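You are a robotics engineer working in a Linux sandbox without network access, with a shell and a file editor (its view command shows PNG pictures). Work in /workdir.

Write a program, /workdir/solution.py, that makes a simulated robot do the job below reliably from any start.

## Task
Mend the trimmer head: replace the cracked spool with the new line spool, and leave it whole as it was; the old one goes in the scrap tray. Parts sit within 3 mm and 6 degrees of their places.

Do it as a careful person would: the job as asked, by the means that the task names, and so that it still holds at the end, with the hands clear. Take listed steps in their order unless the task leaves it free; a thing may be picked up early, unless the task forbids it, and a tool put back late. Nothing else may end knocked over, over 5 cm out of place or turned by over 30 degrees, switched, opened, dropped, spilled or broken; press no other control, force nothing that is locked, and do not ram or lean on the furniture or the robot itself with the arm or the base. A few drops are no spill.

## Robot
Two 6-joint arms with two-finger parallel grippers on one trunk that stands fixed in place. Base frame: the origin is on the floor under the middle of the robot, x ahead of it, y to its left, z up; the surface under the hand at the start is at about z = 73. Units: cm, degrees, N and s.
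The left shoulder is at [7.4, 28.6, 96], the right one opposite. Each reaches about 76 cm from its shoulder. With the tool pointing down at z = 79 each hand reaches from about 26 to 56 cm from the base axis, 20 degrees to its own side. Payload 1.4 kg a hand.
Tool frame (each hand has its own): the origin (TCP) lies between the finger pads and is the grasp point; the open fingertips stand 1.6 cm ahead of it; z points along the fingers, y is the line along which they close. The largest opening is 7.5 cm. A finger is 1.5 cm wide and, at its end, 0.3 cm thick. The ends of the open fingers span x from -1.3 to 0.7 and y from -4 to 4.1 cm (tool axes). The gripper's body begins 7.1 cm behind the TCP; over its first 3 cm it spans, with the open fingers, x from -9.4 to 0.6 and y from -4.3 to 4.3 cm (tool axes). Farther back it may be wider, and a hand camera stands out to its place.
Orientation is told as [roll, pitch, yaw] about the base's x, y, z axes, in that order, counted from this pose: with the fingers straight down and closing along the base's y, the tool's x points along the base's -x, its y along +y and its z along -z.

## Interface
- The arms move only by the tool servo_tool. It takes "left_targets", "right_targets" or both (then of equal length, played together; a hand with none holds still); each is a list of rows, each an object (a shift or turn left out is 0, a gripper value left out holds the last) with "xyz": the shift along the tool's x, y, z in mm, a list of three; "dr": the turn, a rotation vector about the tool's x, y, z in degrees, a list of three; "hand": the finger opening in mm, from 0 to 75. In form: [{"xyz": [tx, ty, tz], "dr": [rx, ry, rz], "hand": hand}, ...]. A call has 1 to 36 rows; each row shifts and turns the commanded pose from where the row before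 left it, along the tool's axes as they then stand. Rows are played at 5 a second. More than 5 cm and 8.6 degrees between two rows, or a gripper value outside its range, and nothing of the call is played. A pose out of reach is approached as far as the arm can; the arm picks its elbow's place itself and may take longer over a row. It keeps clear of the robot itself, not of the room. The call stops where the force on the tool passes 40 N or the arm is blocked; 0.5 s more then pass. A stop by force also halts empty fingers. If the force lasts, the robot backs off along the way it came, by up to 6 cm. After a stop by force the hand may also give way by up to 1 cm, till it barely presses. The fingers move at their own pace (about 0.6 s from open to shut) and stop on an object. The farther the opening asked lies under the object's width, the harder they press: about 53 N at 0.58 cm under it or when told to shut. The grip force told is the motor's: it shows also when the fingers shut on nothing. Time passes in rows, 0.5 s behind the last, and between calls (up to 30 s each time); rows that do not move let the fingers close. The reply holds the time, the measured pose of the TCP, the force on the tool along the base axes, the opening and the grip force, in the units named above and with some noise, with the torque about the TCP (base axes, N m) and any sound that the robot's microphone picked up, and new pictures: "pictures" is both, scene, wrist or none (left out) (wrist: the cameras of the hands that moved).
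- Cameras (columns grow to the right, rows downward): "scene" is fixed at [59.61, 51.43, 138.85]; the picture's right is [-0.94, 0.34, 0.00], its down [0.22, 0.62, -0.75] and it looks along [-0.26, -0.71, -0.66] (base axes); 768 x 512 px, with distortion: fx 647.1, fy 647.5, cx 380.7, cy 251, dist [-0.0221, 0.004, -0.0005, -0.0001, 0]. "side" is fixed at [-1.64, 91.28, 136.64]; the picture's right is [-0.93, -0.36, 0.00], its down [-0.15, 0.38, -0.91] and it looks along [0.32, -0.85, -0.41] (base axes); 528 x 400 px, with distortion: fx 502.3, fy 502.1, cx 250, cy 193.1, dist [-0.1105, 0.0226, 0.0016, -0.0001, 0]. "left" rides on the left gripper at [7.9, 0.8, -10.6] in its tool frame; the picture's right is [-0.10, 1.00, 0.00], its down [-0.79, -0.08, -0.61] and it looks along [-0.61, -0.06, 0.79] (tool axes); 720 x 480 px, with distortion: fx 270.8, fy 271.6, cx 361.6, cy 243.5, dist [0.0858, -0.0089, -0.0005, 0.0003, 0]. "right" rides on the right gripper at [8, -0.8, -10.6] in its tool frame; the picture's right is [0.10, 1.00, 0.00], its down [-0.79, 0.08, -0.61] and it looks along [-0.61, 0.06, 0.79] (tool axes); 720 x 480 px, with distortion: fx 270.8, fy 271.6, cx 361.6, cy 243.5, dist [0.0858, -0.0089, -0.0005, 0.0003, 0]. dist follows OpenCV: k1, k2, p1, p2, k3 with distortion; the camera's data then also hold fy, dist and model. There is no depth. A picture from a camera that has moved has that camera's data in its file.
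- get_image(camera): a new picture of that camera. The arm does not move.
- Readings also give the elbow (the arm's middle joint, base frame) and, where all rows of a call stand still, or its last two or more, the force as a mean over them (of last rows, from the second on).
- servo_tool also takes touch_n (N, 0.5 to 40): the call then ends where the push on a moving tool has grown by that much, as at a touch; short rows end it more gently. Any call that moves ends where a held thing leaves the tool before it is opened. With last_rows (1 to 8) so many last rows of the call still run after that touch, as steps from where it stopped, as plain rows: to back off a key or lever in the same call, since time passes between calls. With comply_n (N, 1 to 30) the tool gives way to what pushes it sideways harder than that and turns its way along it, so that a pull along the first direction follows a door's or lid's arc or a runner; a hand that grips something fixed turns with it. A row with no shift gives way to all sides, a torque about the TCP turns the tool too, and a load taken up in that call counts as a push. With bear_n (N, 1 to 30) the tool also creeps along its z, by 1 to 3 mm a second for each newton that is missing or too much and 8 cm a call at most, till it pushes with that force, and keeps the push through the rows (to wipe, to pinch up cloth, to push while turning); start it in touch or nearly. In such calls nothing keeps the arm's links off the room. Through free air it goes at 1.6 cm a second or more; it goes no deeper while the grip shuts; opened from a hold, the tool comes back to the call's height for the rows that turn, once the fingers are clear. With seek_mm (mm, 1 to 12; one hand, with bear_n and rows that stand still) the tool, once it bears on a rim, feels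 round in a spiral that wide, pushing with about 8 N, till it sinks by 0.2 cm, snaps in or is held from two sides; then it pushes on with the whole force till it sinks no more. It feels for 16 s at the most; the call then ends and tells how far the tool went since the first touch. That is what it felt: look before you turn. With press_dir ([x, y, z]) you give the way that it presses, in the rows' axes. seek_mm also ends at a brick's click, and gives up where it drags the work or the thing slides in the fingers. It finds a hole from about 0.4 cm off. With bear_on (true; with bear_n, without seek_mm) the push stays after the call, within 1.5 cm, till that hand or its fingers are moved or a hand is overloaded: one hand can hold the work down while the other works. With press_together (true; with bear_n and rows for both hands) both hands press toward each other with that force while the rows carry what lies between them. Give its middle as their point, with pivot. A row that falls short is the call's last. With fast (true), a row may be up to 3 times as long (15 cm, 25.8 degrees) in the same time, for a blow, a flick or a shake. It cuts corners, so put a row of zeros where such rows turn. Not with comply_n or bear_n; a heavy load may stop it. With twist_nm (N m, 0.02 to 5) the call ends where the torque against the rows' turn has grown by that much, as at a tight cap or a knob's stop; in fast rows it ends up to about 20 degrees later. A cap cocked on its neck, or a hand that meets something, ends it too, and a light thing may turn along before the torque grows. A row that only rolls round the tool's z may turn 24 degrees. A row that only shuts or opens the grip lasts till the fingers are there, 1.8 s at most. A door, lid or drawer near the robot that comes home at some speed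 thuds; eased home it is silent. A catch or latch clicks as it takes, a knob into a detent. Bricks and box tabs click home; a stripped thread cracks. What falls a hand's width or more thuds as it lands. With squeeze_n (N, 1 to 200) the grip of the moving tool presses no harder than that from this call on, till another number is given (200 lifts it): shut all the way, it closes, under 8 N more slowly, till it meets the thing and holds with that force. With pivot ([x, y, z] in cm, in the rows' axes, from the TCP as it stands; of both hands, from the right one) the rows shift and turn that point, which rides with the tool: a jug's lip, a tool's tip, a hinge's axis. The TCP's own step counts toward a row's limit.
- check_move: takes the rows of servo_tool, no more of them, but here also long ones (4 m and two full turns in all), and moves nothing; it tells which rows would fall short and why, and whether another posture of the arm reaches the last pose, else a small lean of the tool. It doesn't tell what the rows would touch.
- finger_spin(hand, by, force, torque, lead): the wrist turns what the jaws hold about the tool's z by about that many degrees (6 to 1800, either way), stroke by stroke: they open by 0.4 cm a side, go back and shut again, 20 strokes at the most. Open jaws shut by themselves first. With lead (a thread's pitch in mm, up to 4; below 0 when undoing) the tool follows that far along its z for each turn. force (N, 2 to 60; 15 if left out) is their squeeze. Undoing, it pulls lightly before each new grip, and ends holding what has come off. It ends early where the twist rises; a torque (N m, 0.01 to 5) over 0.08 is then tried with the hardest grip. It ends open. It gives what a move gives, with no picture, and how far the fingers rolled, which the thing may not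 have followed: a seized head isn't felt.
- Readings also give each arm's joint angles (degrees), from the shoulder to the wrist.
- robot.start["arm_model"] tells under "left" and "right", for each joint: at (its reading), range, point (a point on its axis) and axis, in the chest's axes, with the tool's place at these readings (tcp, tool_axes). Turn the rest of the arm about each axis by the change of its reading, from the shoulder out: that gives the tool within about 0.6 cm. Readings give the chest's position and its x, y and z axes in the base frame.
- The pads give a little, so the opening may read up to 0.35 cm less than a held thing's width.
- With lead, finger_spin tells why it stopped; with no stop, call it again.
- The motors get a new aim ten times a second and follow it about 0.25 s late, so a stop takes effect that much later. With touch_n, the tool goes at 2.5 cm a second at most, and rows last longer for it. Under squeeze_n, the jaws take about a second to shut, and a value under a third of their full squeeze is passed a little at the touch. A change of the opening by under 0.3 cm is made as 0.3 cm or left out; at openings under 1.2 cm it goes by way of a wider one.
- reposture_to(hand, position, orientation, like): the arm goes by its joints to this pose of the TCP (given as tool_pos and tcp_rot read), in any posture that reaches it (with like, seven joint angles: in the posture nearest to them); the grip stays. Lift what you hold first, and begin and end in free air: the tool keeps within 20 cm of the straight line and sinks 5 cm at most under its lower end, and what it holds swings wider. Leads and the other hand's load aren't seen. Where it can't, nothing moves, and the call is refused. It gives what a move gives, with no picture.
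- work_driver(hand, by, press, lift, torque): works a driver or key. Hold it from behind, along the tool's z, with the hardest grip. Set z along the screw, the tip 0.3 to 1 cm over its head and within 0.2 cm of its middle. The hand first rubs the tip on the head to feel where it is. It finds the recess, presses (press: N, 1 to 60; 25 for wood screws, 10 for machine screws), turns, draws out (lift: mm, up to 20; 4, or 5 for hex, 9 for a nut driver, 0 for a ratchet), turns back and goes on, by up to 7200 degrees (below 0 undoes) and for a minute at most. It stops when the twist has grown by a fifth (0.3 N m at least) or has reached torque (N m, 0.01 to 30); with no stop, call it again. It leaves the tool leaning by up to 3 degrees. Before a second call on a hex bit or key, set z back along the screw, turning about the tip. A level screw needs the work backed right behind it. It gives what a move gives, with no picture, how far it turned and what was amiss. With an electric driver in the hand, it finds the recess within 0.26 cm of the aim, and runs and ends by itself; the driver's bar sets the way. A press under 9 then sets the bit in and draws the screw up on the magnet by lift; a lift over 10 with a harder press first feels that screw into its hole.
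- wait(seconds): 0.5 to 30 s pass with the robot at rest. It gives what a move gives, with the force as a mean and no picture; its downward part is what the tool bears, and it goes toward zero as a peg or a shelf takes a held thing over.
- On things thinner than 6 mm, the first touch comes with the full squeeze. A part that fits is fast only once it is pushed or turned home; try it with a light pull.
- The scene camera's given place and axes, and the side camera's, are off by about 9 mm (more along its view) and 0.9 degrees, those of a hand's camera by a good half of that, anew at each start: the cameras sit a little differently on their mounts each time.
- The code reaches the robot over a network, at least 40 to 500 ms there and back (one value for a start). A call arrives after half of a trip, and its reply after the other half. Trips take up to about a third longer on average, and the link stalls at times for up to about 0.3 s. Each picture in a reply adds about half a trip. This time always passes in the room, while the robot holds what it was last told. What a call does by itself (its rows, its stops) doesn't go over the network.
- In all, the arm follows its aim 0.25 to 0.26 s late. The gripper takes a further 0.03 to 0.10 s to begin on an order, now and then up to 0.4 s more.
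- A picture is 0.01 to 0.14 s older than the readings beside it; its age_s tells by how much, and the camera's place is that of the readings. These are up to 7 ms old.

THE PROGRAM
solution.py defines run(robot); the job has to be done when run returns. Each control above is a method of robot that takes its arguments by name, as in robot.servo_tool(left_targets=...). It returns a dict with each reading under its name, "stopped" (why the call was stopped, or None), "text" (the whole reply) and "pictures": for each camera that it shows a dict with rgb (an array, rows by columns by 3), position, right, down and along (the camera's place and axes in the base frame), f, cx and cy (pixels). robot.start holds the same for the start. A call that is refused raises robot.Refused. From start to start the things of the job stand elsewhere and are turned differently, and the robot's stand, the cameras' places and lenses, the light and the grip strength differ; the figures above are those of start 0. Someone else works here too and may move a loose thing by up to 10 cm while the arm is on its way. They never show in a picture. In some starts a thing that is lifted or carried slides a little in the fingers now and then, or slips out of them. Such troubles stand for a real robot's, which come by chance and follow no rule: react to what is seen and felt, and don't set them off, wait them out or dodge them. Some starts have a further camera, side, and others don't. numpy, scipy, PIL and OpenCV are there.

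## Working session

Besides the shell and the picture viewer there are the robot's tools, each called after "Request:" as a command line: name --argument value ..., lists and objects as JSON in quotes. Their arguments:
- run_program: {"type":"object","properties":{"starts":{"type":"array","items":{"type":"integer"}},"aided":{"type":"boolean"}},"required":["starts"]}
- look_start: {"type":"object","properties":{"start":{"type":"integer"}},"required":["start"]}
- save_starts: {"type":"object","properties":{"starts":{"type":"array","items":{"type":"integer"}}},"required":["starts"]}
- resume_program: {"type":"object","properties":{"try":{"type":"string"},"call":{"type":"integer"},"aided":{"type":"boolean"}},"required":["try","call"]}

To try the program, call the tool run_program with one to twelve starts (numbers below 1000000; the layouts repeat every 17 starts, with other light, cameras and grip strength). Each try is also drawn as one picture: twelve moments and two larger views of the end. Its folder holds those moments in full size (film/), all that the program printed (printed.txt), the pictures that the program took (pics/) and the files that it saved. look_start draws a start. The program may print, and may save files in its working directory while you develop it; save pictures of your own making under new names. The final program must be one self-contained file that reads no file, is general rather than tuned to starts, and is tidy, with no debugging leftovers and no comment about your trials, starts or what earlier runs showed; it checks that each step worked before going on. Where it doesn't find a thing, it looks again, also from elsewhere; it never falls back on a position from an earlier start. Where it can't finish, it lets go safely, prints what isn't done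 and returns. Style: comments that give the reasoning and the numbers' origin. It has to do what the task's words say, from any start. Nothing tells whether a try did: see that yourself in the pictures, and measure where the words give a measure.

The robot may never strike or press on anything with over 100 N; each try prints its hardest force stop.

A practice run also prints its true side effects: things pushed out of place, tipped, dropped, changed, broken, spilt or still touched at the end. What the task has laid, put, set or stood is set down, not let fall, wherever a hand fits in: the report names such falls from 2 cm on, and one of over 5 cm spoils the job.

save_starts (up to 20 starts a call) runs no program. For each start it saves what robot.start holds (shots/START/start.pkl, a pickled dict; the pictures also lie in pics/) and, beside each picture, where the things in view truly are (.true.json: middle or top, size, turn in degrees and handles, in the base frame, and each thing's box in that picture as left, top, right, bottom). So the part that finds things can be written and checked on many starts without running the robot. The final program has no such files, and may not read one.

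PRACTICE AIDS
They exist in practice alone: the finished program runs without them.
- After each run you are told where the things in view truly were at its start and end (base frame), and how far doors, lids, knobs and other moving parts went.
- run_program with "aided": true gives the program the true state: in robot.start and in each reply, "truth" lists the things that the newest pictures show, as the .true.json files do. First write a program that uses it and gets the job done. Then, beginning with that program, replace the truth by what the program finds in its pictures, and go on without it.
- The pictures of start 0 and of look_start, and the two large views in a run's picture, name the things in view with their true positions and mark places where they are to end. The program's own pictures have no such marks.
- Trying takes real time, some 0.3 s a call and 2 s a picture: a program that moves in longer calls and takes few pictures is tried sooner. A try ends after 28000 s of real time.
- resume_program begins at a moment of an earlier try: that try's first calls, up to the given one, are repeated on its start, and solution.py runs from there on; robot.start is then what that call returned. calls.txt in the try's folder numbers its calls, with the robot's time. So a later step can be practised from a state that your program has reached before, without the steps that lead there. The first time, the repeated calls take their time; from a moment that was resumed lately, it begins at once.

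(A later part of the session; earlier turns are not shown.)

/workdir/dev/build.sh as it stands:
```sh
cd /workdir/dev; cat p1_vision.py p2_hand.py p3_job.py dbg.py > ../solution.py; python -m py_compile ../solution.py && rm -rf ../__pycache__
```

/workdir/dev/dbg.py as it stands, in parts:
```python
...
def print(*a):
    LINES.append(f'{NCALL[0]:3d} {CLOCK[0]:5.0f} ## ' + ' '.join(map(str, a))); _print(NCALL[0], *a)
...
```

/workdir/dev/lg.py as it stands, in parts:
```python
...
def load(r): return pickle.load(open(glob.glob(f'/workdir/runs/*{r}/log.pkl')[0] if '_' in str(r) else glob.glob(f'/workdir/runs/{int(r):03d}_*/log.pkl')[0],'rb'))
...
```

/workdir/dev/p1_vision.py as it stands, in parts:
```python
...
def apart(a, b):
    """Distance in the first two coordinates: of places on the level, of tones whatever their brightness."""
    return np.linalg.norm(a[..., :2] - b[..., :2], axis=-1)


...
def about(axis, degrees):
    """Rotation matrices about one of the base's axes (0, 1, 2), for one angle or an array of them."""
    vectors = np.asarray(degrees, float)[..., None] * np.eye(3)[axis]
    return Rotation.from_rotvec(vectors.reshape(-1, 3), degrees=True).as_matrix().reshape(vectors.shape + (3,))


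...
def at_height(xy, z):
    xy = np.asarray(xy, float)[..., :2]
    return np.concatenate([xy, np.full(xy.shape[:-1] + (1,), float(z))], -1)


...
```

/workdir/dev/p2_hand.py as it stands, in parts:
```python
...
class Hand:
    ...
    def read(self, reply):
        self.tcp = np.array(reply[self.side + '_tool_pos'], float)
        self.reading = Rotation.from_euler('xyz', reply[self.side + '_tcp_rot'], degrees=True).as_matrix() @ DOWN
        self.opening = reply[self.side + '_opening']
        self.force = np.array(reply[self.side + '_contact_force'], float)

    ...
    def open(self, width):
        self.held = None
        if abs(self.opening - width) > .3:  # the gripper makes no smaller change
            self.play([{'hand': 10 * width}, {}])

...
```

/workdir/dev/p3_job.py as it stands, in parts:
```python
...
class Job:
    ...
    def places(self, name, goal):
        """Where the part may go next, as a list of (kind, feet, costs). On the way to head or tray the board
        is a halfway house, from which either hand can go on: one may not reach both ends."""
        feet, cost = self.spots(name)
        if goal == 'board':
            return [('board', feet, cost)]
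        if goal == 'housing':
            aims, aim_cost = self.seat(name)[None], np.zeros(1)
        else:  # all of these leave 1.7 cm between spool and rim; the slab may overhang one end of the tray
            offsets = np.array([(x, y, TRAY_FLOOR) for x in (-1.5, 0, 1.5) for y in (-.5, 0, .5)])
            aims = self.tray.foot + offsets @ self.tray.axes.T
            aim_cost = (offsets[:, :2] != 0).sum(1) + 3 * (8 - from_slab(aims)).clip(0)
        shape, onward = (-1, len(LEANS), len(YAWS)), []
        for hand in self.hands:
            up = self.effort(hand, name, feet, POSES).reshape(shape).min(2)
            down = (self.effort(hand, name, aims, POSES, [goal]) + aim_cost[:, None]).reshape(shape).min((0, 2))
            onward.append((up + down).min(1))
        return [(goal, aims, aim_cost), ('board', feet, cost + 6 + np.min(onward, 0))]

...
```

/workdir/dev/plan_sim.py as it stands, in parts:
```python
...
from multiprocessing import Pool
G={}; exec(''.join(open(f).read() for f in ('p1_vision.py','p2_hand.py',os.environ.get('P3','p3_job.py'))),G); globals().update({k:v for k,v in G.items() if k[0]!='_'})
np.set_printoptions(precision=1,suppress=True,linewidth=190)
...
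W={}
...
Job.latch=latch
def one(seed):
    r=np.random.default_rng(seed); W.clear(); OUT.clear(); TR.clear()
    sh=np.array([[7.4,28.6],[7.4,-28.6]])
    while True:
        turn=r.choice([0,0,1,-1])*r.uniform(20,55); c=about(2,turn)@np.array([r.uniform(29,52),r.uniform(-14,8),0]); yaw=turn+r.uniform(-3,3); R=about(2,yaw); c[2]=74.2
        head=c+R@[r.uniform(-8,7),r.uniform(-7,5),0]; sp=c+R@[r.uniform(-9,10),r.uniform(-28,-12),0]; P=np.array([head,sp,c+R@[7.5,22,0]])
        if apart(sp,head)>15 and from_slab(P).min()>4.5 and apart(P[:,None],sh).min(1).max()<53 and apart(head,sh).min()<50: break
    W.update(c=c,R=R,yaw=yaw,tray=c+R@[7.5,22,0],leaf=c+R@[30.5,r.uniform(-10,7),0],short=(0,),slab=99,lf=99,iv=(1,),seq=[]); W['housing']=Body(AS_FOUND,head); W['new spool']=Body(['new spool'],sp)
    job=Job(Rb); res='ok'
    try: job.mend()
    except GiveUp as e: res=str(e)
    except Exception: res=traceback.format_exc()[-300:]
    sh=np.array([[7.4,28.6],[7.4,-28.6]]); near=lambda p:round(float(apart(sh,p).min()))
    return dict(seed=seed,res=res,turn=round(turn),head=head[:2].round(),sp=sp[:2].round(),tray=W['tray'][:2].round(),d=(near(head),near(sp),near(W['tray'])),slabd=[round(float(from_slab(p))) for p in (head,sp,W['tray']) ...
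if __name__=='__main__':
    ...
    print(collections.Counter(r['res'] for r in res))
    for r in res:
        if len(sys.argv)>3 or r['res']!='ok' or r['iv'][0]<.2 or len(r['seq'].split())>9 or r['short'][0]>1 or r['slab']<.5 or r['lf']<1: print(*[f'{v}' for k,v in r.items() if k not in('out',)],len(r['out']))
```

View /tmp/a.png

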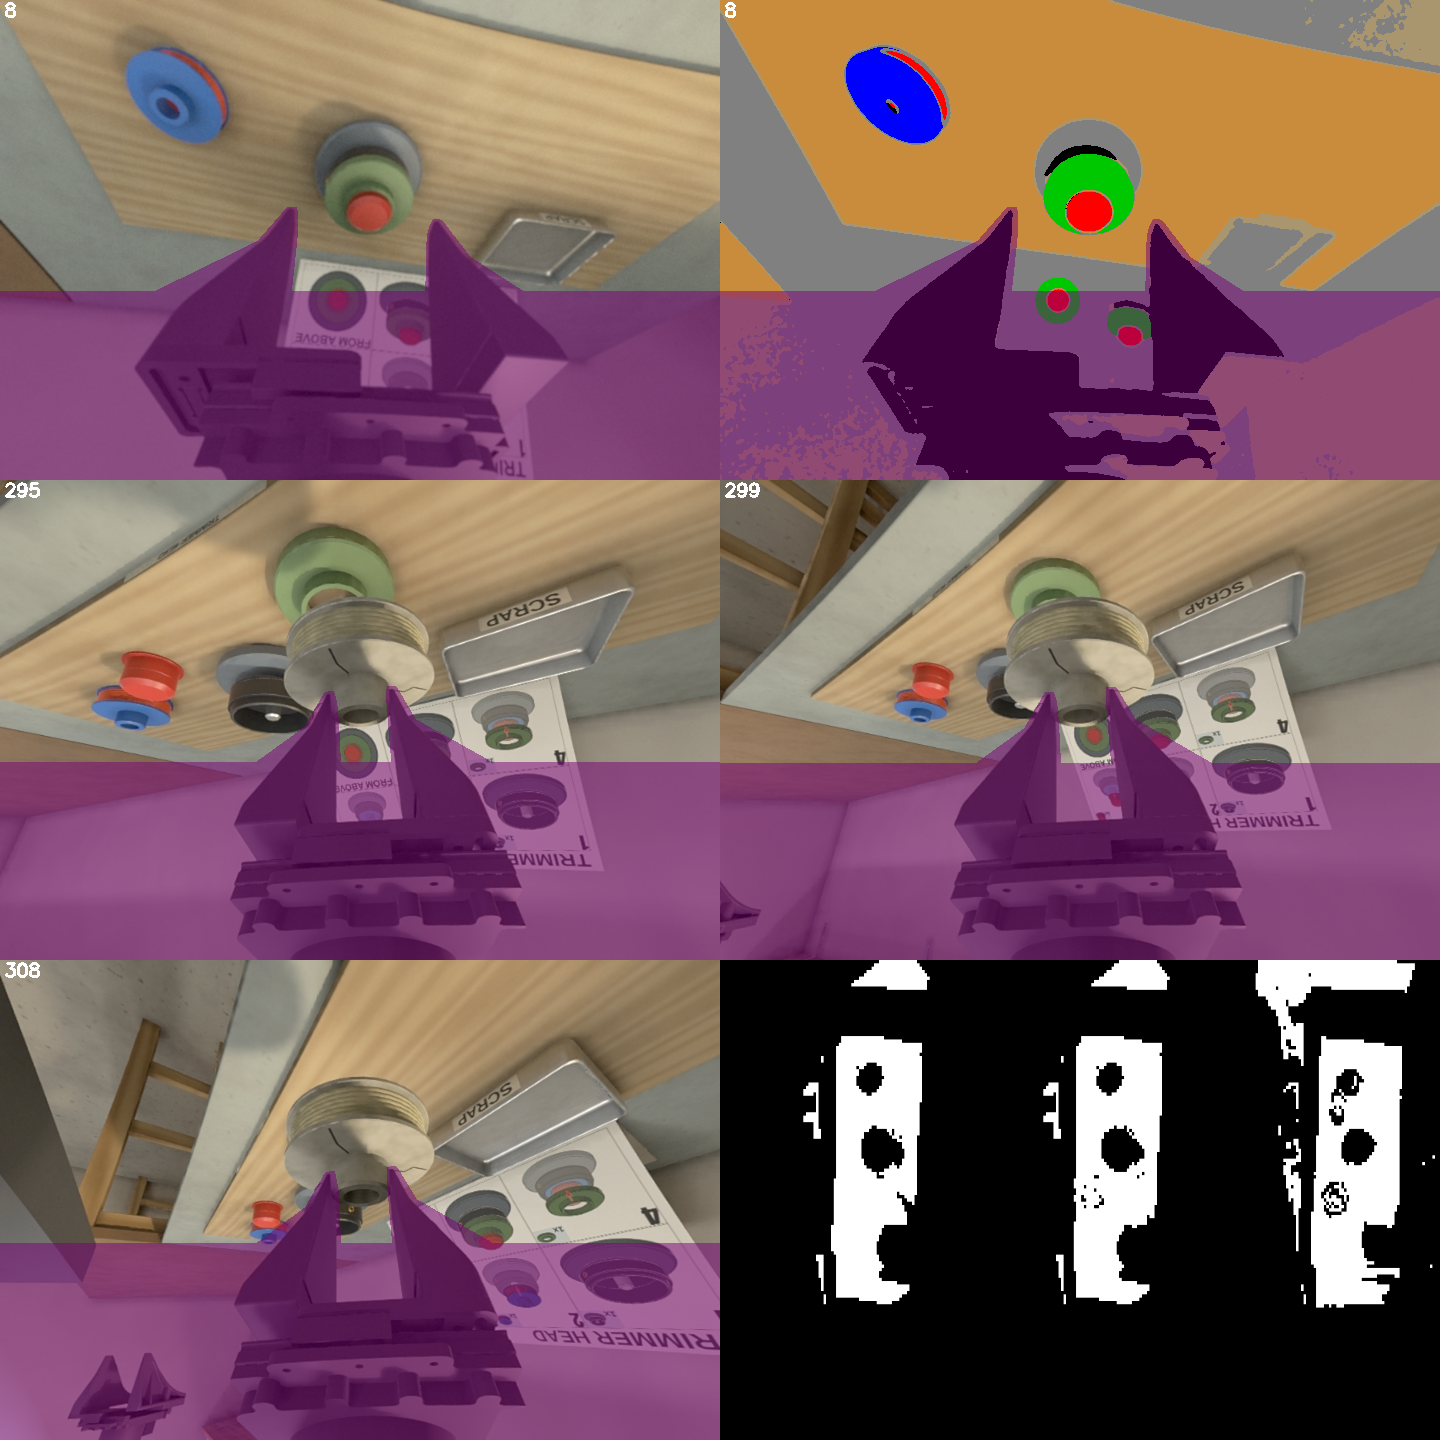

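```bash
cd /workdir/dev; python - <<'E'
s=open('plan_sim.py').read()
s=s.replace("    W.update(c=c,","""    if seed>=1000:
        T=REAL[seed%17]; d=np.r_[r.uniform(0,2.5),r.uniform(-2,2),0]*(seed>=1020+17); g=lambda n: at_height(T[n]['centre'],74.2)+d
        c,head,sp=g('trimmer head board'),g('trimmer head'),g('new line spool'); yaw=turn=T['trimmer head board']['yaw']+90; R=about(2,yaw)
    W.update(c=c,""")
s=s.replace("def one(seed):","""import glob,json
REAL={}
for f in glob.glob('/workdir/shots/*/**/*true*',recursive=True):
    d=json.load(open(f)); d=d if isinstance(d,list) else next(v for v in d.values() if isinstance(v,list))
    for t in d:
        if 'centre' in t: REAL.setdefault(int(f.split('/')[3])%17,{})[t['name']]=t
def one(seed):""")
s=s.replace("seq=' '.join(W['seq'][:12]),","seq=' '.join(W['seq'][:12]),costs=[int(k['cost']) for t,k in TR if t=='grip'],parks=[tuple(k['best'][2][:2].round().astype(int).tolist()) for t,k in TR if t=='place' and len(k['best'])>1 and k['best'][1]=='board'],")
s=s.replace("        if len(sys.argv)>3 or","        if r['seed']>=1000: print(r['seed']%17,r['res'],r['head'],r['seq'],r['costs'],r['parks'],r['short'][0],r['slab'],len(r['out']))\n        elif len(sys.argv)>3 or")
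s=s.replace("    for r in res:\n","    for r in sorted(res,key=lambda r:r['seed']%17 if r['seed']>=1000 else r['seed']):\n")
open('plan_sim.py','w').write(s)
s=open('p3_job.py').read(); open('/tmp/p3_before.py','w').write(s)
s=s.replace("""        if goal == 'board':
            return [('board', feet, cost)]""","""        if goal == 'board':  # only the strip midway between the arms suits both, so it is kept free for that
            return [('board', feet, cost + 8 * (np.abs(feet[:, 1]) < 11))]""")
open('p3_job.py','w').write(s)
E
P3=/tmp/p3_before.py python plan_sim.py 1020 1054; python plan_sim.py 1020 1054
```

```text
Counter({'ok': 34})
0 ok [48. -9.] coR knR crR crL neR knR coR coR [4, 4, 14, 4, 4, 2, 3, 1] [(49, -26), (33, -12), (35, -2)] 0 4.3 0
0 ok [48. -9.] coR knR crR crL neR knR coR coR [4, 4, 13, 5, 4, 2, 3, 1] [(49, -26), (35, -14), (35, -2)] 0 5.1 0
1 ok [45.  8.] coL knL crL neL knL coL coL [6, 2, 2, 7, 1, 1, 0] [(39, 36), (37, 22)] 0 8.2 0
1 ok [45.  9.] coL knL crL neL knL coL coL [6, 2, 2, 7, 1, 1, 0] [(39, 36), (37, 22)] 0 8.2 0
2 ok [37. -5.] coR knR crL neR knR coR coR [3, 2, 5, 2, 0, 0, 0] [(47, -18), (47, -32)] 0 9.6 0
2 ok [38. -6.] coR knR crL neR knR coR coR [3, 1, 5, 2, 0, 0, 0] [(47, -38), (45, -20)] 0 10.9 0
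3 ok [ 47. -13.] coR knR crR crL neR knR coR coR [4, 5, 35, 6, 2, 2, 2, 0] [(41, 2), (53, -28), (37, 20)] 0 7.3 0
3 ok [ 49. -13.] coR knR crR crL neR knR coR coR [4, 6, 32, 8, 3, 4, 1, 0] [(41, 0), (55, -28), (39, 16)] 0 9.3 0
4 ok [36. -2.] coR knR crL neR knR coR coR [1, 2, 3, 2, 0, 0, 0] [(47, -14), (45, -28)] 0 8.2 0
4 ok [37. -1.] coR knR crL neR knR coR coR [2, 1, 3, 2, 0, 0, 0] [(47, -28), (47, -14)] 0 8.1 0
5 ok [45.  0.] coR knL crL neR knL coR coR [8, 8, 7, 6, 6, 6, 2] [(51, -14), (43, 16)] 0 10.6 0
5 ok [45. -1.] coL knL crL neR knL coL coL [9, 6, 7, 6, 6, 4, 2] [(43, 30), (43, 14)] 0 10.9 1
6 ok [36. -6.] coR knR crL neR knR coR coR [3, 2, 5, 2, 0, 0, 0] [(35, -24), (43, -34)] 0 8.2 1
6 ok [38. -8.] coR knR crL neR knR coR coR [1, 2, 6, 3, 0, 0, 0] [(37, -24), (45, -34)] 0 8.9 0
7 ok [32.  6.] coL knL crL neR knL coL coL [2, 3, 0, 3, 2, 1, 0] [(29, -10), (29, 30)] 0 2.2 0
7 ok [33.  6.] coL knL crL neR knL coL coL [3, 1, 0, 3, 2, 1, 0] [(29, -10), (29, 22)] 0 2.2 0
8 ok [39.  2.] coL knL crL neR knL coL coL [3, 3, 0, 3, 3, 0, 0] [(27, -8), (27, 10)] 0 1.9 0
8 ok [41.  2.] coL knL crL neR knL coL coL [2, 3, 1, 5, 3, 1, 0] [(29, -10), (29, 10)] 0 2.0 0
9 ok [31. -7.] coR knR crL neR knR coR coR [1, 1, 3, 2, 0, 0, 0] [(31, -24), (45, -12)] 0 1.6 0
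9 ok [32. -7.] coR knR crL neR knR coR coR [1, 1, 3, 2, 0, 0, 0] [(31, -24), (45, -14)] 0 4.6 0
10 ok [36.  3.] coL knL crL neR knL coL coL [5, 2, 0, 3, 2, 0, 0] [(33, 32), (33, 18)] 0 5.1 0
10 ok [37.  3.] coR knR crL neR knR coR coR [5, 2, 2, 3, 1, 1, 0] [(47, -10), (35, -12)] 0 7.6 0
11 ok [24. 21.] coL knL crL neL knL coL coL [3, 2, 9, 0, 0, 1, 0] [(39, 2), (37, 28)] 0 1.5 5
11 ok [25. 20.] coL knL crL neL knL coL coL [4, 2, 22, 0, 0, 0, 0] [(37, 2), (31, 34)] 0 1.5 3
12 ok [30. -6.] coR knR crL neR knR coR coR [1, 2, 2, 3, 0, 0, 0] [(39, -20), (45, -10)] 0 1.5 0
12 ok [30. -6.] coR knR crL neR knR coR coR [1, 2, 2, 3, 0, 0, 0] [(43, -18), (39, -30)] 0 1.5 0
13 ok [41. -5.] coL knR crL neR knR coL coR [8, 5, 6, 2, 0, 7, 2] [(39, 32), (37, -20)] 0 9.0 1
13 ok [41. -6.] coL knR crL neR knR coL coR [9, 4, 6, 2, 0, 7, 2] [(39, 30), (39, -34)] 0 9.2 1
14 ok [34. -7.] coR knR crL neR knR coR coR [5, 2, 5, 2, 1, 2, 0] [(27, -20), (27, 4)] 0 2.2 0
14 ok [35. -7.] coR knR crL neR knR coR coR [5, 2, 5, 2, 1, 2, 0] [(27, -20), (27, 4)] 0 2.2 0
15 ok [46.  0.] coR knR crL neR knR coR coR [7, 7, 9, 9, 4, 4, 2] [(47, -16), (45, -28)] 0 12.5 0
15 ok [46. -0.] coL knL crL neR knL coL coL [8, 7, 7, 9, 7, 4, 2] [(43, 16), (43, 32)] 0 11.9 1
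16 ok [31. -6.] coR knR crL neR knR coR coR [2, 2, 2, 2, 0, 0, 0] [(45, -16), (41, -28)] 0 2.1 0
16 ok [31. -5.] coR knR crL neR knR coR coR [1, 2, 2, 2, 0, 0, 0] [(45, -16), (41, -28)] 0 3.9 0
Counter({'ok': 34})
0 ok [48. -9.] coR knR crR crL neR knR coR coR [4, 4, 14, 4, 4, 2, 3, 1] [(49, -26), (33, -12), (35, -2)] 0 3.9 0
0 ok [48. -9.] coR knR crR crL neR knR coR coR [4, 4, 13, 5, 4, 2, 3, 1] [(49, -26), (35, -14), (35, -2)] 0 5.1 0
1 ok [45.  8.] coL knL crL neL knL coL coL [6, 2, 2, 7, 1, 1, 0] [(39, 36), (37, 22)] 0 8.2 0
1 ok [45.  9.] coL knL crL neL knL coL coL [6, 2, 2, 7, 1, 1, 0] [(39, 36), (37, 22)] 0 8.2 0
2 ok [37. -5.] coR knR crL neR knR coR coR [3, 2, 5, 2, 0, 0, 0] [(47, -18), (47, -32)] 0 9.6 0
2 ok [38. -6.] coR knR crL neR knR coR coR [3, 1, 5, 2, 0, 0, 0] [(47, -38), (45, -20)] 0 10.9 0
3 ok [ 47. -13.] coR knR crR crL neR knR coR coR [10, 5, 13, 6, 2, 1, 4, 0] [(55, -28), (39, -24), (39, 0)] 0 10.8 0
3 ok [ 49. -13.] coR knR crR crL neR knR coR coR [12, 6, 32, 8, 3, 4, 1, 0] [(41, 0), (55, -28), (39, 16)] 0 9.3 0
4 ok [36. -2.] coR knR crL neR knR coR coR [1, 2, 3, 2, 0, 0, 0] [(47, -14), (45, -28)] 0 8.2 0
4 ok [37. -1.] coR knR crL neR knR coR coR [2, 1, 3, 2, 0, 0, 0] [(47, -28), (47, -14)] 0 8.1 0
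5 ok [45.  0.] coR knL crL neR knL coR coR [8, 8, 7, 6, 6, 6, 2] [(51, -14), (43, 16)] 0 10.6 0
5 ok [45. -1.] coL knL crL neR knL coL coL [9, 6, 7, 6, 6, 4, 2] [(43, 30), (43, 14)] 0 10.9 1
6 ok [36. -6.] coR knR crL neR knR coR coR [3, 2, 5, 2, 0, 0, 0] [(35, -24), (43, -34)] 0 8.2 1
6 ok [38. -8.] coR knR crL neR knR coR coR [1, 2, 6, 3, 0, 0, 0] [(37, -24), (45, -34)] 0 8.9 0
7 ok [32.  6.] coL knL crL neR knL coL coL [4, 3, 0, 3, 2, 2, 0] [(29, -12), (29, 30)] 0 2.2 0
7 ok [33.  6.] coR knL crL neR knL coR coR [4, 3, 0, 3, 2, 3, 0] [(31, -12), (29, 22)] 0 2.2 0
8 ok [39.  2.] coL knL crL neR knL coL coL [4, 3, 0, 3, 2, 3, 0] [(29, -12), (29, 12)] 0 1.9 0
8 ok [41.  2.] coL knL crL neR knR coR coR [4, 3, 1, 5, 3, 2, 1] [(29, -12), (29, 12)] 0 2.0 0
9 ok [31. -7.] coR knR crL neR knR coR coR [1, 1, 3, 2, 0, 0, 0] [(31, -24), (45, -12)] 0 1.6 0
9 ok [32. -7.] coR knR crL neR knR coR coR [1, 1, 3, 2, 0, 0, 0] [(31, -24), (45, -14)] 0 4.6 0
10 ok [36.  3.] coL knL crL neR knL coL coL [5, 2, 0, 3, 2, 0, 0] [(33, 32), (33, 18)] 0 5.1 0
10 ok [37.  3.] coL knL crL neR knL coL coL [5, 1, 0, 3, 2, 0, 0] [(35, 34), (33, 20)] 0 6.2 0
11 ok [24. 21.] coL knL crL neL knL coL coL [7, 2, 9, 0, 0, 1, 0] [(27, 38), (37, 28)] 0 1.5 5
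11 ok [25. 20.] coL knL crL neL knL coL coL [6, 2, 22, 0, 0, 1, 0] [(29, 34), (39, 26)] 0 1.5 3
12 ok [30. -6.] coR knR crL neR knR coR coR [1, 2, 2, 3, 0, 0, 0] [(39, -20), (43, -32)] 0 1.5 0
12 ok [30. -6.] coR knR crL neR knR coR coR [1, 2, 2, 3, 0, 0, 0] [(43, -18), (39, -30)] 0 1.5 0
13 ok [41. -5.] coL knR crL neR knR coL coR [8, 5, 6, 2, 0, 7, 2] [(39, 32), (37, -20)] 0 9.0 1
13 ok [41. -6.] coL knR crL neR knR coL coR [9, 4, 6, 2, 0, 7, 2] [(39, 30), (39, -34)] 0 9.2 1
14 ok [34. -7.] coR knR crL neR knR coR coR [5, 2, 5, 2, 1, 2, 0] [(27, -20), (41, -20)] 0 2.2 0
14 ok [35. -7.] coR knR crL neR knR coR coR [5, 2, 5, 2, 1, 2, 0] [(27, -20), (41, -20)] 0 2.2 0
15 ok [46.  0.] coR knR crL neR knR coR coR [7, 7, 9, 9, 4, 4, 2] [(47, -16), (45, -28)] 0 12.5 0
15 ok [46. -0.] coL knL crL neR knL coL coL [8, 7, 7, 9, 7, 4, 2] [(43, 16), (43, 32)] 0 11.9 1
16 ok [31. -6.] coR knR crL neR knR coR coR [2, 2, 2, 2, 0, 0, 0] [(45, -16), (41, -28)] 0 2.1 0
16 ok [31. -5.] coR knR crL neR knR coR coR [1, 2, 2, 2, 0, 0, 0] [(45, -16), (41, -28)] 0 3.9 0
```

```bash
cd /workdir/dev; cp /tmp/p3_before.py p3_job.py; python - <<'E'
s=open('p3_job.py').read()
s=s.replace("""        if goal == 'board':
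            return [('board', feet, cost)]""","""        if goal == 'board':
            # Only the strip midway between the arms suits both. It is kept free if the cracked spool will have
            # to change hands there, since head or tray lies beyond each arm's easy reach of 53 cm.
            ends = np.array([self.head.foot, self.tray.foot])
            hand_over = not self.scrapped and all(apart(ends, hand.base).max() > 53 for hand in self.hands)
            return [('board', feet, cost + 20 * hand_over * (np.abs(feet[:, 1]) < 11))]""")
open('p3_job.py','w').write(s)
E
S=$(python -c "print(*[1020+17*k+j for j in (0,3) for k in range(10)])"); P3=/tmp/p3_before.py python plan_sim.py $S; python plan_sim.py $S
```

```text
Counter({'ok': 20})
0 ok [48. -9.] coR knR crR crL neR knR coR coR [4, 4, 14, 4, 4, 2, 3, 1] [(49, -26), (33, -12), (35, -2)] 0 4.3 0
0 ok [48. -9.] coR knR crR crL neR knR coR coR [4, 4, 13, 5, 4, 2, 3, 1] [(49, -26), (35, -14), (35, -2)] 0 5.1 0
0 ok [ 48. -10.] coR knR crR neR knR coR coR [4, 4, 14, 2, 3, 3, 1] [(49, -28), (35, -2)] 0 5.0 0
0 ok [49. -9.] coR knR crR crL neR knR coR coR [4, 4, 14, 5, 4, 2, 3, 1] [(49, -26), (35, -14), (35, -2)] 0 5.3 0
0 ok [50. -9.] coR knR crR crL neR knR coR coR [4, 4, 15, 6, 5, 3, 3, 1] [(51, -26), (37, -14), (37, -2)] 0 5.3 0
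0 ok [50. -7.] coR knR crR crL neR knR coR coR [5, 5, 16, 6, 6, 4, 4, 2] [(51, -24), (37, -12), (37, 0)] 0 5.8 0
0 ok [ 50. -10.] coR knR crR neR knR coR coR [4, 4, 15, 2, 2, 3, 1] [(51, -26), (35, -12)] 0 6.3 0
0 ok [49. -9.] coR knR crR neR knR coR coR [4, 4, 16, 2, 2, 3, 1] [(51, -26), (35, -10)] 0 6.1 0
0 ok [ 48. -11.] coR knR crR neR knR coR coR [2, 2, 12, 1, 1, 1, 0] [(49, -28), (35, -16)] 0 4.6 0
0 ok [49. -7.] coR knR crL neR knR coR coR [5, 5, 16, 6, 4, 4, 2] [(49, -24), (35, 0)] 0 4.1 0
3 ok [ 47. -13.] coR knR crR crL neR knR coR coR [4, 5, 35, 6, 2, 2, 2, 0] [(41, 2), (53, -28), (37, 20)] 0 7.3 0
3 ok [ 49. -13.] coR knR crR crL neR knR coR coR [4, 6, 32, 8, 3, 4, 1, 0] [(41, 0), (55, -28), (39, 16)] 0 9.3 0
3 ok [ 47. -12.] coR knR crL neR knR coR coR [6, 2, 20, 3, 1, 4, 0] [(55, -26), (39, 2)] 0 4.3 0
3 ok [ 49. -14.] coR knR crR crL neR knR coR coR [4, 6, 26, 8, 3, 2, 1, 0] [(41, 0), (41, -24), (39, 12)] 0 9.3 0
3 ok [ 48. -12.] coR knR crR crL neR knR coR coR [5, 5, 27, 6, 3, 3, 3, 0] [(41, 2), (53, -28), (39, 14)] 0 9.3 0
3 ok [ 48. -11.] coR knR crL neR knR coR coR [8, 5, 20, 3, 1, 3, 0] [(41, 2), (39, -20)] 0 6.1 1
3 ok [ 47. -11.] coR knR crL neR knR coR coR [4, 4, 20, 3, 3, 1, 0] [(39, 2), (53, -26)] 0 4.2 0
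3 ok [ 49. -15.] coR knR crR crL neR knR coR coR [4, 5, 37, 9, 3, 1, 2, 0] [(43, 0), (41, -26), (41, 16)] 0 9.2 0
3 ok [ 47. -11.] coR knR crL neR knR coR coR [6, 4, 20, 3, 3, 4, 0] [(41, 4), (53, -26)] 0 4.3 0
3 ok [ 49. -15.] coR knR crR crL neR knR coR coR [4, 6, 24, 9, 3, 2, 1, 0] [(41, -2), (41, -26), (39, 10)] 0 8.6 0
Counter({'ok': 20})
0 ok [48. -9.] coR knR crR crL neR knR coR coR [4, 4, 14, 4, 4, 2, 3, 1] [(49, -26), (33, -12), (35, -2)] 0 3.9 0
0 ok [48. -9.] coR knR crR crL neR knR coR coR [4, 4, 13, 5, 4, 2, 3, 1] [(49, -26), (35, -14), (35, -2)] 0 5.1 0
0 ok [ 48. -10.] coR knR crR neR knR coR coR [4, 4, 14, 2, 2, 3, 1] [(49, -28), (35, -14)] 0 5.0 0
0 ok [49. -9.] coR knR crR crL neR knR coR coR [4, 4, 14, 5, 4, 2, 3, 1] [(49, -26), (35, -14), (35, -2)] 0 5.3 0
0 ok [50. -9.] coR knR crR crL neR knR coR coR [4, 4, 15, 6, 5, 3, 3, 1] [(51, -26), (37, -14), (37, -2)] 0 5.3 0
0 ok [50. -7.] coR knR crR crL neR knR coR coR [5, 5, 16, 6, 6, 4, 4, 2] [(51, -24), (37, -12), (37, 0)] 0 5.8 0
0 ok [ 50. -10.] coR knR crR neR knR coR coR [4, 4, 15, 2, 2, 3, 1] [(51, -26), (37, -16)] 0 6.3 0
0 ok [49. -9.] coR knR crR crL neR knR coR coR [4, 4, 15, 6, 4, 2, 3, 1] [(51, -26), (35, -12), (37, -2)] 0 5.9 0
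0 ok [ 48. -11.] coR knR crR neR knR coR coR [2, 3, 12, 1, 1, 1, 0] [(49, -28), (35, -16)] 0 4.6 0
0 ok [49. -7.] coR knR crR crL neR knR coR coR [5, 5, 15, 4, 6, 4, 4, 2] [(49, -24), (35, -12), (35, 0)] 0 5.0 0
3 ok [ 47. -13.] coR knR crR crL neR knR coR coR [10, 5, 13, 6, 2, 1, 4, 0] [(55, -28), (39, -24), (39, 0)] 0 10.8 0
3 ok [ 49. -13.] coR knR crR crL neR knR coR coR [13, 7, 15, 8, 3, 2, 7, 0] [(57, -28), (41, -24), (41, 0)] 0 12.4 0
3 ok [ 47. -12.] coR knR crR crL neR knR coR coR [7, 5, 15, 6, 3, 1, 4, 0] [(55, -26), (39, -22), (39, 0)] 0 10.8 0
3 ok [ 49. -14.] coR knR crR crL neR knR coR coR [24, 6, 26, 8, 3, 2, 1, 0] [(41, 0), (41, -24), (39, 12)] 0 9.3 0
3 ok [ 48. -12.] coR knR crR crL neR knR coR coR [10, 5, 14, 6, 3, 1, 5, 0] [(55, -26), (39, -22), (41, 0)] 0 9.9 0
3 ok [ 48. -11.] coR knR crR crL neR knR coR coR [13, 5, 15, 6, 3, 1, 7, 0] [(57, -26), (39, -20), (41, 2)] 0 10.7 1
3 ok [ 47. -11.] coR knR crR crL neR knR coR coR [7, 5, 13, 6, 3, 1, 4, 0] [(55, -26), (39, -22), (39, 2)] 0 10.8 0
3 ok [ 49. -15.] coR knR crR crL neR knR coR coR [24, 5, 37, 9, 3, 1, 2, 0] [(43, 0), (41, -26), (41, 16)] 0 9.2 0
3 ok [ 47. -11.] coR knR crR crL neR knR coR coR [7, 4, 15, 6, 3, 1, 4, 0] [(55, -26), (39, -22), (39, 0)] 0 10.8 0
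3 ok [ 49. -15.] coR knR crR crL neR knR coR coR [16, 6, 16, 9, 3, 2, 11, 0] [(55, -28), (41, -26), (41, -2)] 0 11.5 0
```

```bash
cd /workdir/dev; sh build.sh
```

```text
(no output)
```

Request:
run_program --starts '[428,445,462,479,496,513,530,547,425,442,459,476]'

```text
start 428: the program ran to its end; ended at 345 s after 198 calls; force stops 0; side effects: none; picture: runs/040_start428/film.png
truly, at the start (base frame, cm): trimmer head middle [47.0, -13.2, 77.4], turned -93.0 degrees; new line spool middle [42.9, -33.8, 76.2], turned 79.0 degrees; bump knob middle [47.0, -13.2, 81.8], turned -93.0 degrees; head cover middle [47.0, -13.2, 81.0], turned -93.0 degrees; scrap tray top [53.8, 15.3, 74.6], turned 92.0 degrees; trimmer head board middle [46.9, -6.9, 73.6], turned -88.0 degrees; scrap tray middle [53.8, 15.3, 75.6], turned -88.0 degrees
truly, at the end (base frame, cm): trimmer head middle [47.0, -13.2, 77.4], turned -93.0 degrees; new line spool middle [47.1, -13.2, 79.6], turned 69.0 degrees; bump knob middle [47.1, -13.2, 81.8], turned -93.0 degrees; head cover middle [47.0, -13.2, 81.0], turned -93.0 degrees; cracked spool middle [53.4, 15.2, 76.6], turned -63.0 degrees; scrap tray top [53.8, 15.3, 74.6], turned 92.0 degrees
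198 The head is mended and the old spool is in the tray.

start 445: the program ran to its end; ended at 382 s after 202 calls; force stops 0; side effects: none; picture: runs/040_start445/film.png
truly, at the start (base frame, cm): trimmer head middle [47.0, -13.2, 77.4], turned -93.0 degrees; new line spool middle [42.9, -33.8, 76.2], turned 79.0 degrees; bump knob middle [47.0, -13.2, 81.8], turned -93.0 degrees; head cover middle [47.0, -13.2, 81.0], turned -93.0 degrees; scrap tray top [53.8, 15.3, 74.6], turned 92.0 degrees; trimmer head board middle [46.9, -6.9, 73.6], turned -88.0 degrees; scrap tray middle [53.8, 15.3, 75.6], turned -88.0 degrees
truly, at the end (base frame, cm): trimmer head middle [47.0, -13.2, 77.4], turned -93.0 degrees; new line spool middle [47.0, -13.2, 79.6], turned 79.0 degrees; bump knob middle [47.0, -13.2, 81.8], turned -92.0 degrees; head cover middle [47.0, -13.2, 81.0], turned -94.0 degrees; cracked spool middle [53.3, 16.5, 76.6], turned -55.0 degrees; scrap tray top [53.8, 15.3, 74.6], turned 91.0 degrees
202 The head is mended and the old spool is in the tray.

start 462: the program ran to its end; ended at 334 s after 198 calls; force stops 0; side effects: none; picture: runs/040_start462/film.png
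truly, at the start (base frame, cm): trimmer head middle [47.0, -13.2, 77.4], turned -93.0 degrees; new line spool middle [42.9, -33.8, 76.2], turned 79.0 degrees; bump knob middle [47.0, -13.2, 81.8], turned -93.0 degrees; head cover middle [47.0, -13.2, 81.0], turned -93.0 degrees; scrap tray top [53.8, 15.3, 74.6], turned 92.0 degrees; trimmer head board middle [46.9, -6.9, 73.6], turned -88.0 degrees; scrap tray middle [53.8, 15.3, 75.6], turned -88.0 degrees
truly, at the end (base frame, cm): trimmer head middle [47.0, -13.2, 77.4], turned -93.0 degrees; new line spool middle [47.0, -13.2, 79.6], turned 58.0 degrees; bump knob middle [47.1, -13.2, 81.8], turned -94.0 degrees; head cover middle [47.0, -13.2, 81.0], turned -92.0 degrees; cracked spool middle [53.1, 16.0, 76.6], turned -65.0 degrees; scrap tray top [53.8, 15.3, 74.6], turned 92.0 degrees
71 Setback: the cracked spool slipped from the fingers.
198 The head is mended and the old spool is in the tray.

start 479: the program ran to its end; ended at 315 s after 171 calls; force stops 0; side effects: none; picture: runs/040_start479/film.png
truly, at the start (base frame, cm): trimmer head middle [47.0, -13.2, 77.4], turned -93.0 degrees; new line spool middle [42.9, -33.8, 76.2], turned 79.0 degrees; bump knob middle [47.0, -13.2, 81.8], turned -93.0 degrees; head cover middle [47.0, -13.2, 81.0], turned -93.0 degrees; scrap tray top [53.8, 15.3, 74.6], turned 92.0 degrees; trimmer head board middle [46.9, -6.9, 73.6], turned -88.0 degrees; scrap tray middle [53.8, 15.3, 75.6], turned -88.0 degrees
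truly, at the end (base frame, cm): trimmer head middle [47.0, -13.2, 77.4], turned -93.0 degrees; new line spool middle [42.9, -33.8, 76.2], turned 79.0 degrees; bump knob middle [39.1, -23.8, 76.0], turned -92.0 degrees; head cover middle [56.8, -27.6, 75.5], turned -93.0 degrees; cracked spool middle [42.2, -0.6, 76.2], turned 131.0 degrees; scrap tray top [53.8, 15.3, 74.6], turned 92.0 degrees
67 Setback: the cracked spool slipped from the fingers.
69 Looking for the cracked spool from elsewhere.
83 Setback: the fingers shut to 0.0 cm, which is not the width of the cracked spool.
96 Setback: the fingers shut to 0.0 cm, which is not the width of the cracked spool.
104 Setback: the left hand fell short of its aim.
115 Setback: the fingers shut to 0.0 cm, which is not the width of the cracked spool.
128 Setback: the fingers shut to 0.0 cm, which is not the width of the cracked spool.
141 Setback: the fingers shut to 0.0 cm, which is not the width of the cracked spool.
154 Setback: the fingers shut to 0.0 cm, which is not the width of the cracked spool.
167 Setback: the fingers shut to 0.0 cm, which is not the width of the cracked spool.
167 Giving up, as the setbacks do not end.
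171 Not done: the cracked spool is not in the scrap tray; the new spool is not fitted; the knob is not fitted; the cover is not fitted; the cover is not known to be fast.

start 496: the program ran to its end; ended at 303 s after 196 calls; force stops 0; side effects: none; picture: runs/040_start496/film.png
truly, at the start (base frame, cm): trimmer head middle [47.0, -13.2, 77.4], turned -93.0 degrees; new line spool middle [42.9, -33.8, 76.2], turned 79.0 degrees; bump knob middle [47.0, -13.2, 81.8], turned -93.0 degrees; head cover middle [47.0, -13.2, 81.0], turned -93.0 degrees; scrap tray top [53.8, 15.3, 74.6], turned 92.0 degrees; trimmer head board middle [46.9, -6.8, 73.6], turned -88.0 degrees; scrap tray middle [53.8, 15.3, 75.6], turned -88.0 degrees
truly, at the end (base frame, cm): trimmer head middle [47.0, -13.2, 77.4], turned -93.0 degrees; new line spool middle [47.0, -13.2, 79.6], turned 79.0 degrees; bump knob middle [47.1, -13.3, 81.8], turned -94.0 degrees; head cover middle [47.0, -13.2, 81.0], turned -92.0 degrees; cracked spool middle [52.7, 15.1, 76.6], turned -64.0 degrees; scrap tray top [53.8, 15.3, 74.6], turned 92.0 degrees
196 The head is mended and the old spool is in the tray.

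start 513: the program ran to its end; ended at 320 s after 196 calls; force stops 0; side effects: none; picture: runs/040_start513/film.png
truly, at the start (base frame, cm): trimmer head middle [47.0, -13.2, 77.4], turned -93.0 degrees; new line spool middle [42.9, -33.8, 76.2], turned 79.0 degrees; bump knob middle [47.0, -13.2, 81.8], turned -93.0 degrees; head cover middle [47.0, -13.2, 81.0], turned -93.0 degrees; scrap tray top [53.8, 15.3, 74.6], turned 92.0 degrees; trimmer head board middle [46.9, -6.9, 73.6], turned -88.0 degrees; scrap tray middle [53.8, 15.3, 75.6], turned -88.0 degrees
truly, at the end (base frame, cm): trimmer head middle [47.0, -13.2, 77.4], turned -93.0 degrees; new line spool middle [47.0, -13.2, 79.6], turned 118.0 degrees; bump knob middle [47.1, -13.2, 81.8], turned -93.0 degrees; head cover middle [47.0, -13.2, 81.0], turned -94.0 degrees; cracked spool middle [54.6, 16.5, 76.6], turned -65.0 degrees; scrap tray top [53.8, 15.3, 74.6], turned 91.0 degrees
196 The head is mended and the old spool is in the tray.

start 530: the program ran to its end; ended at 341 s after 195 calls; force stops 0; side effects: none; picture: runs/040_start530/film.png
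truly, at the start (base frame, cm): trimmer head middle [47.0, -13.2, 77.4], turned -93.0 degrees; new line spool middle [42.9, -33.8, 76.2], turned 79.0 degrees; bump knob middle [47.0, -13.2, 81.8], turned -93.0 degrees; head cover middle [47.0, -13.2, 81.0], turned -93.0 degrees; scrap tray top [53.8, 15.3, 74.6], turned 92.0 degrees; trimmer head board middle [46.9, -6.8, 73.6], turned -88.0 degrees; scrap tray middle [53.8, 15.3, 75.6], turned -88.0 degrees
truly, at the end (base frame, cm): trimmer head middle [47.0, -13.2, 77.4], turned -93.0 degrees; new line spool middle [47.1, -13.2, 79.6], turned 69.0 degrees; bump knob middle [47.1, -13.2, 81.8], turned -94.0 degrees; head cover middle [47.0, -13.2, 81.0], turned -93.0 degrees; cracked spool middle [53.0, 16.4, 76.6], turned -63.0 degrees; scrap tray top [53.8, 15.3, 74.6], turned 92.0 degrees
195 The head is mended and the old spool is in the tray.

start 547: the program ran to its end; ended at 374 s after 198 calls; force stops 0; side effects: none; picture: runs/040_start547/film.png
truly, at the start (base frame, cm): trimmer head middle [47.0, -13.2, 77.4], turned -93.0 degrees; new line spool middle [42.9, -33.8, 76.2], turned 79.0 degrees; bump knob middle [47.0, -13.2, 81.8], turned -93.0 degrees; head cover middle [47.0, -13.2, 81.0], turned -93.0 degrees; scrap tray top [53.8, 15.3, 74.6], turned 92.0 degrees; trimmer head board middle [46.9, -6.9, 73.6], turned -88.0 degrees; scrap tray middle [53.8, 15.3, 75.6], turned -88.0 degrees
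truly, at the end (base frame, cm): trimmer head middle [47.0, -13.2, 77.4], turned -93.0 degrees; new line spool middle [47.0, -13.2, 79.6], turned 77.0 degrees; bump knob middle [47.0, -13.2, 81.8], turned -93.0 degrees; head cover middle [47.0, -13.2, 81.0], turned -93.0 degrees; cracked spool middle [52.7, 16.6, 76.6], turned -64.0 degrees; scrap tray top [53.8, 15.3, 74.6], turned 92.0 degrees
198 The head is mended and the old spool is in the tray.

start 425: the program ran to its end; ended at 315 s after 177 calls; force stops 0; side effects: none; picture: runs/040_start425/film.png
truly, at the start (base frame, cm): trimmer head middle [47.6, -9.0, 77.4], turned -103.0 degrees; new line spool middle [33.1, -26.4, 76.2], turned -163.0 degrees; bump knob middle [47.6, -9.0, 81.8], turned -103.0 degrees; head cover middle [47.6, -9.0, 81.0], turned -103.0 degrees; scrap tray top [48.5, 8.5, 74.6], turned 91.0 degrees; trimmer head board middle [41.5, -13.7, 73.6], turned -89.0 degrees; scrap tray middle [48.5, 8.5, 75.6], turned -89.0 degrees; trimmer head leaflet middle [70.0, -5.1, 86.3], turned -92.0 degrees
truly, at the end (base frame, cm): trimmer head middle [47.6, -9.0, 77.4], turned -103.0 degrees; new line spool middle [47.6, -9.0, 79.6], turned -152.0 degrees; bump knob middle [47.6, -9.0, 81.8], turned -103.0 degrees; head cover middle [47.6, -9.0, 81.0], turned -104.0 degrees; cracked spool middle [47.6, 7.3, 76.6], turned -93.0 degrees; scrap tray top [48.5, 8.5, 74.6], turned 91.0 degrees; trimmer head board middle [41.5, -13.7, 73.6], turned -89.0 degrees
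177 The head is mended and the old spool is in the tray.

start 442: the program ran to its end; ended at 340 s after 203 calls; force stops 0; side effects: none; picture: runs/040_start442/film.png
truly, at the start (base frame, cm): trimmer head middle [47.6, -9.0, 77.4], turned -103.0 degrees; new line spool middle [33.1, -26.4, 76.2], turned -163.0 degrees; bump knob middle [47.6, -9.0, 81.8], turned -103.0 degrees; head cover middle [47.6, -9.0, 81.0], turned -103.0 degrees; scrap tray top [48.5, 8.5, 74.6], turned 91.0 degrees; trimmer head board middle [41.5, -13.7, 73.6], turned -89.0 degrees; scrap tray middle [48.5, 8.5, 75.6], turned -89.0 degrees
truly, at the end (base frame, cm): trimmer head middle [47.6, -9.0, 77.4], turned -103.0 degrees; new line spool middle [47.6, -9.0, 79.6], turned -154.0 degrees; bump knob middle [47.6, -8.9, 81.8], turned -103.0 degrees; head cover middle [47.6, -9.0, 81.0], turned -104.0 degrees; cracked spool middle [48.1, 8.5, 76.6], turned -79.0 degrees; scrap tray top [48.5, 8.5, 74.6], turned 91.0 degrees; trimmer head board middle [41.5, -13.7, 73.6], turned -89.0 degrees
203 The head is mended and the old spool is in the tray.

start 459: the program ran to its end; ended at 344 s after 203 calls; force stops 0; side effects: none; picture: runs/040_start459/film.png
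truly, at the start (base frame, cm): trimmer head middle [47.6, -9.0, 77.4], turned -103.0 degrees; new line spool middle [33.1, -26.4, 76.2], turned -163.0 degrees; bump knob middle [47.6, -9.0, 81.8], turned -103.0 degrees; head cover middle [47.6, -9.0, 81.0], turned -103.0 degrees; scrap tray top [48.5, 8.5, 74.6], turned 91.0 degrees; trimmer head board middle [41.5, -13.7, 73.6], turned -89.0 degrees; scrap tray middle [48.5, 8.5, 75.6], turned -89.0 degrees; trimmer head leaflet middle [70.0, -5.1, 86.3], turned -92.0 degrees
truly, at the end (base frame, cm): trimmer head middle [47.6, -9.0, 77.4], turned -103.0 degrees; new line spool middle [47.6, -9.0, 79.6], turned -153.0 degrees; bump knob middle [47.6, -9.0, 81.8], turned -102.0 degrees; head cover middle [47.6, -9.0, 81.0], turned -102.0 degrees; cracked spool middle [47.7, 8.5, 76.6], turned -82.0 degrees; scrap tray top [48.5, 8.5, 74.6], turned 91.0 degrees; trimmer head board middle [41.5, -13.7, 73.6], turned -89.0 degrees
203 The head is mended and the old spool is in the tray.

start 476: the program ran to its end; ended at 370 s after 216 calls; force stops 0; side effects: none; picture: runs/040_start476/film.png
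truly, at the start (base frame, cm): trimmer head middle [47.6, -9.0, 77.4], turned -103.0 degrees; new line spool middle [33.1, -26.4, 76.2], turned -163.0 degrees; bump knob middle [47.6, -9.0, 81.8], turned -103.0 degrees; head cover middle [47.6, -9.0, 81.0], turned -103.0 degrees; scrap tray top [48.5, 8.5, 74.6], turned 91.0 degrees; scrap tray middle [48.5, 8.5, 75.6], turned -89.0 degrees; trimmer head board middle [41.5, -13.7, 73.6], turned -89.0 degrees; trimmer head leaflet middle [70.0, -5.1, 86.3], turned -92.0 degrees
truly, at the end (base frame, cm): trimmer head middle [47.6, -9.0, 77.4], turned -103.0 degrees; new line spool middle [47.7, -9.0, 79.6], turned -154.0 degrees; bump knob middle [47.6, -9.0, 81.8], turned -101.0 degrees; head cover middle [47.6, -9.0, 81.0], turned -101.0 degrees; cracked spool middle [48.3, 8.5, 76.6], turned -62.0 degrees; scrap tray top [48.5, 8.5, 74.6], turned 91.0 degrees; trimmer head board middle [41.5, -13.7, 73.6], turned -89.0 degrees
91 Setback: the cracked spool slipped from the fingers.
216 The head is mended and the old spool is in the tray.
```

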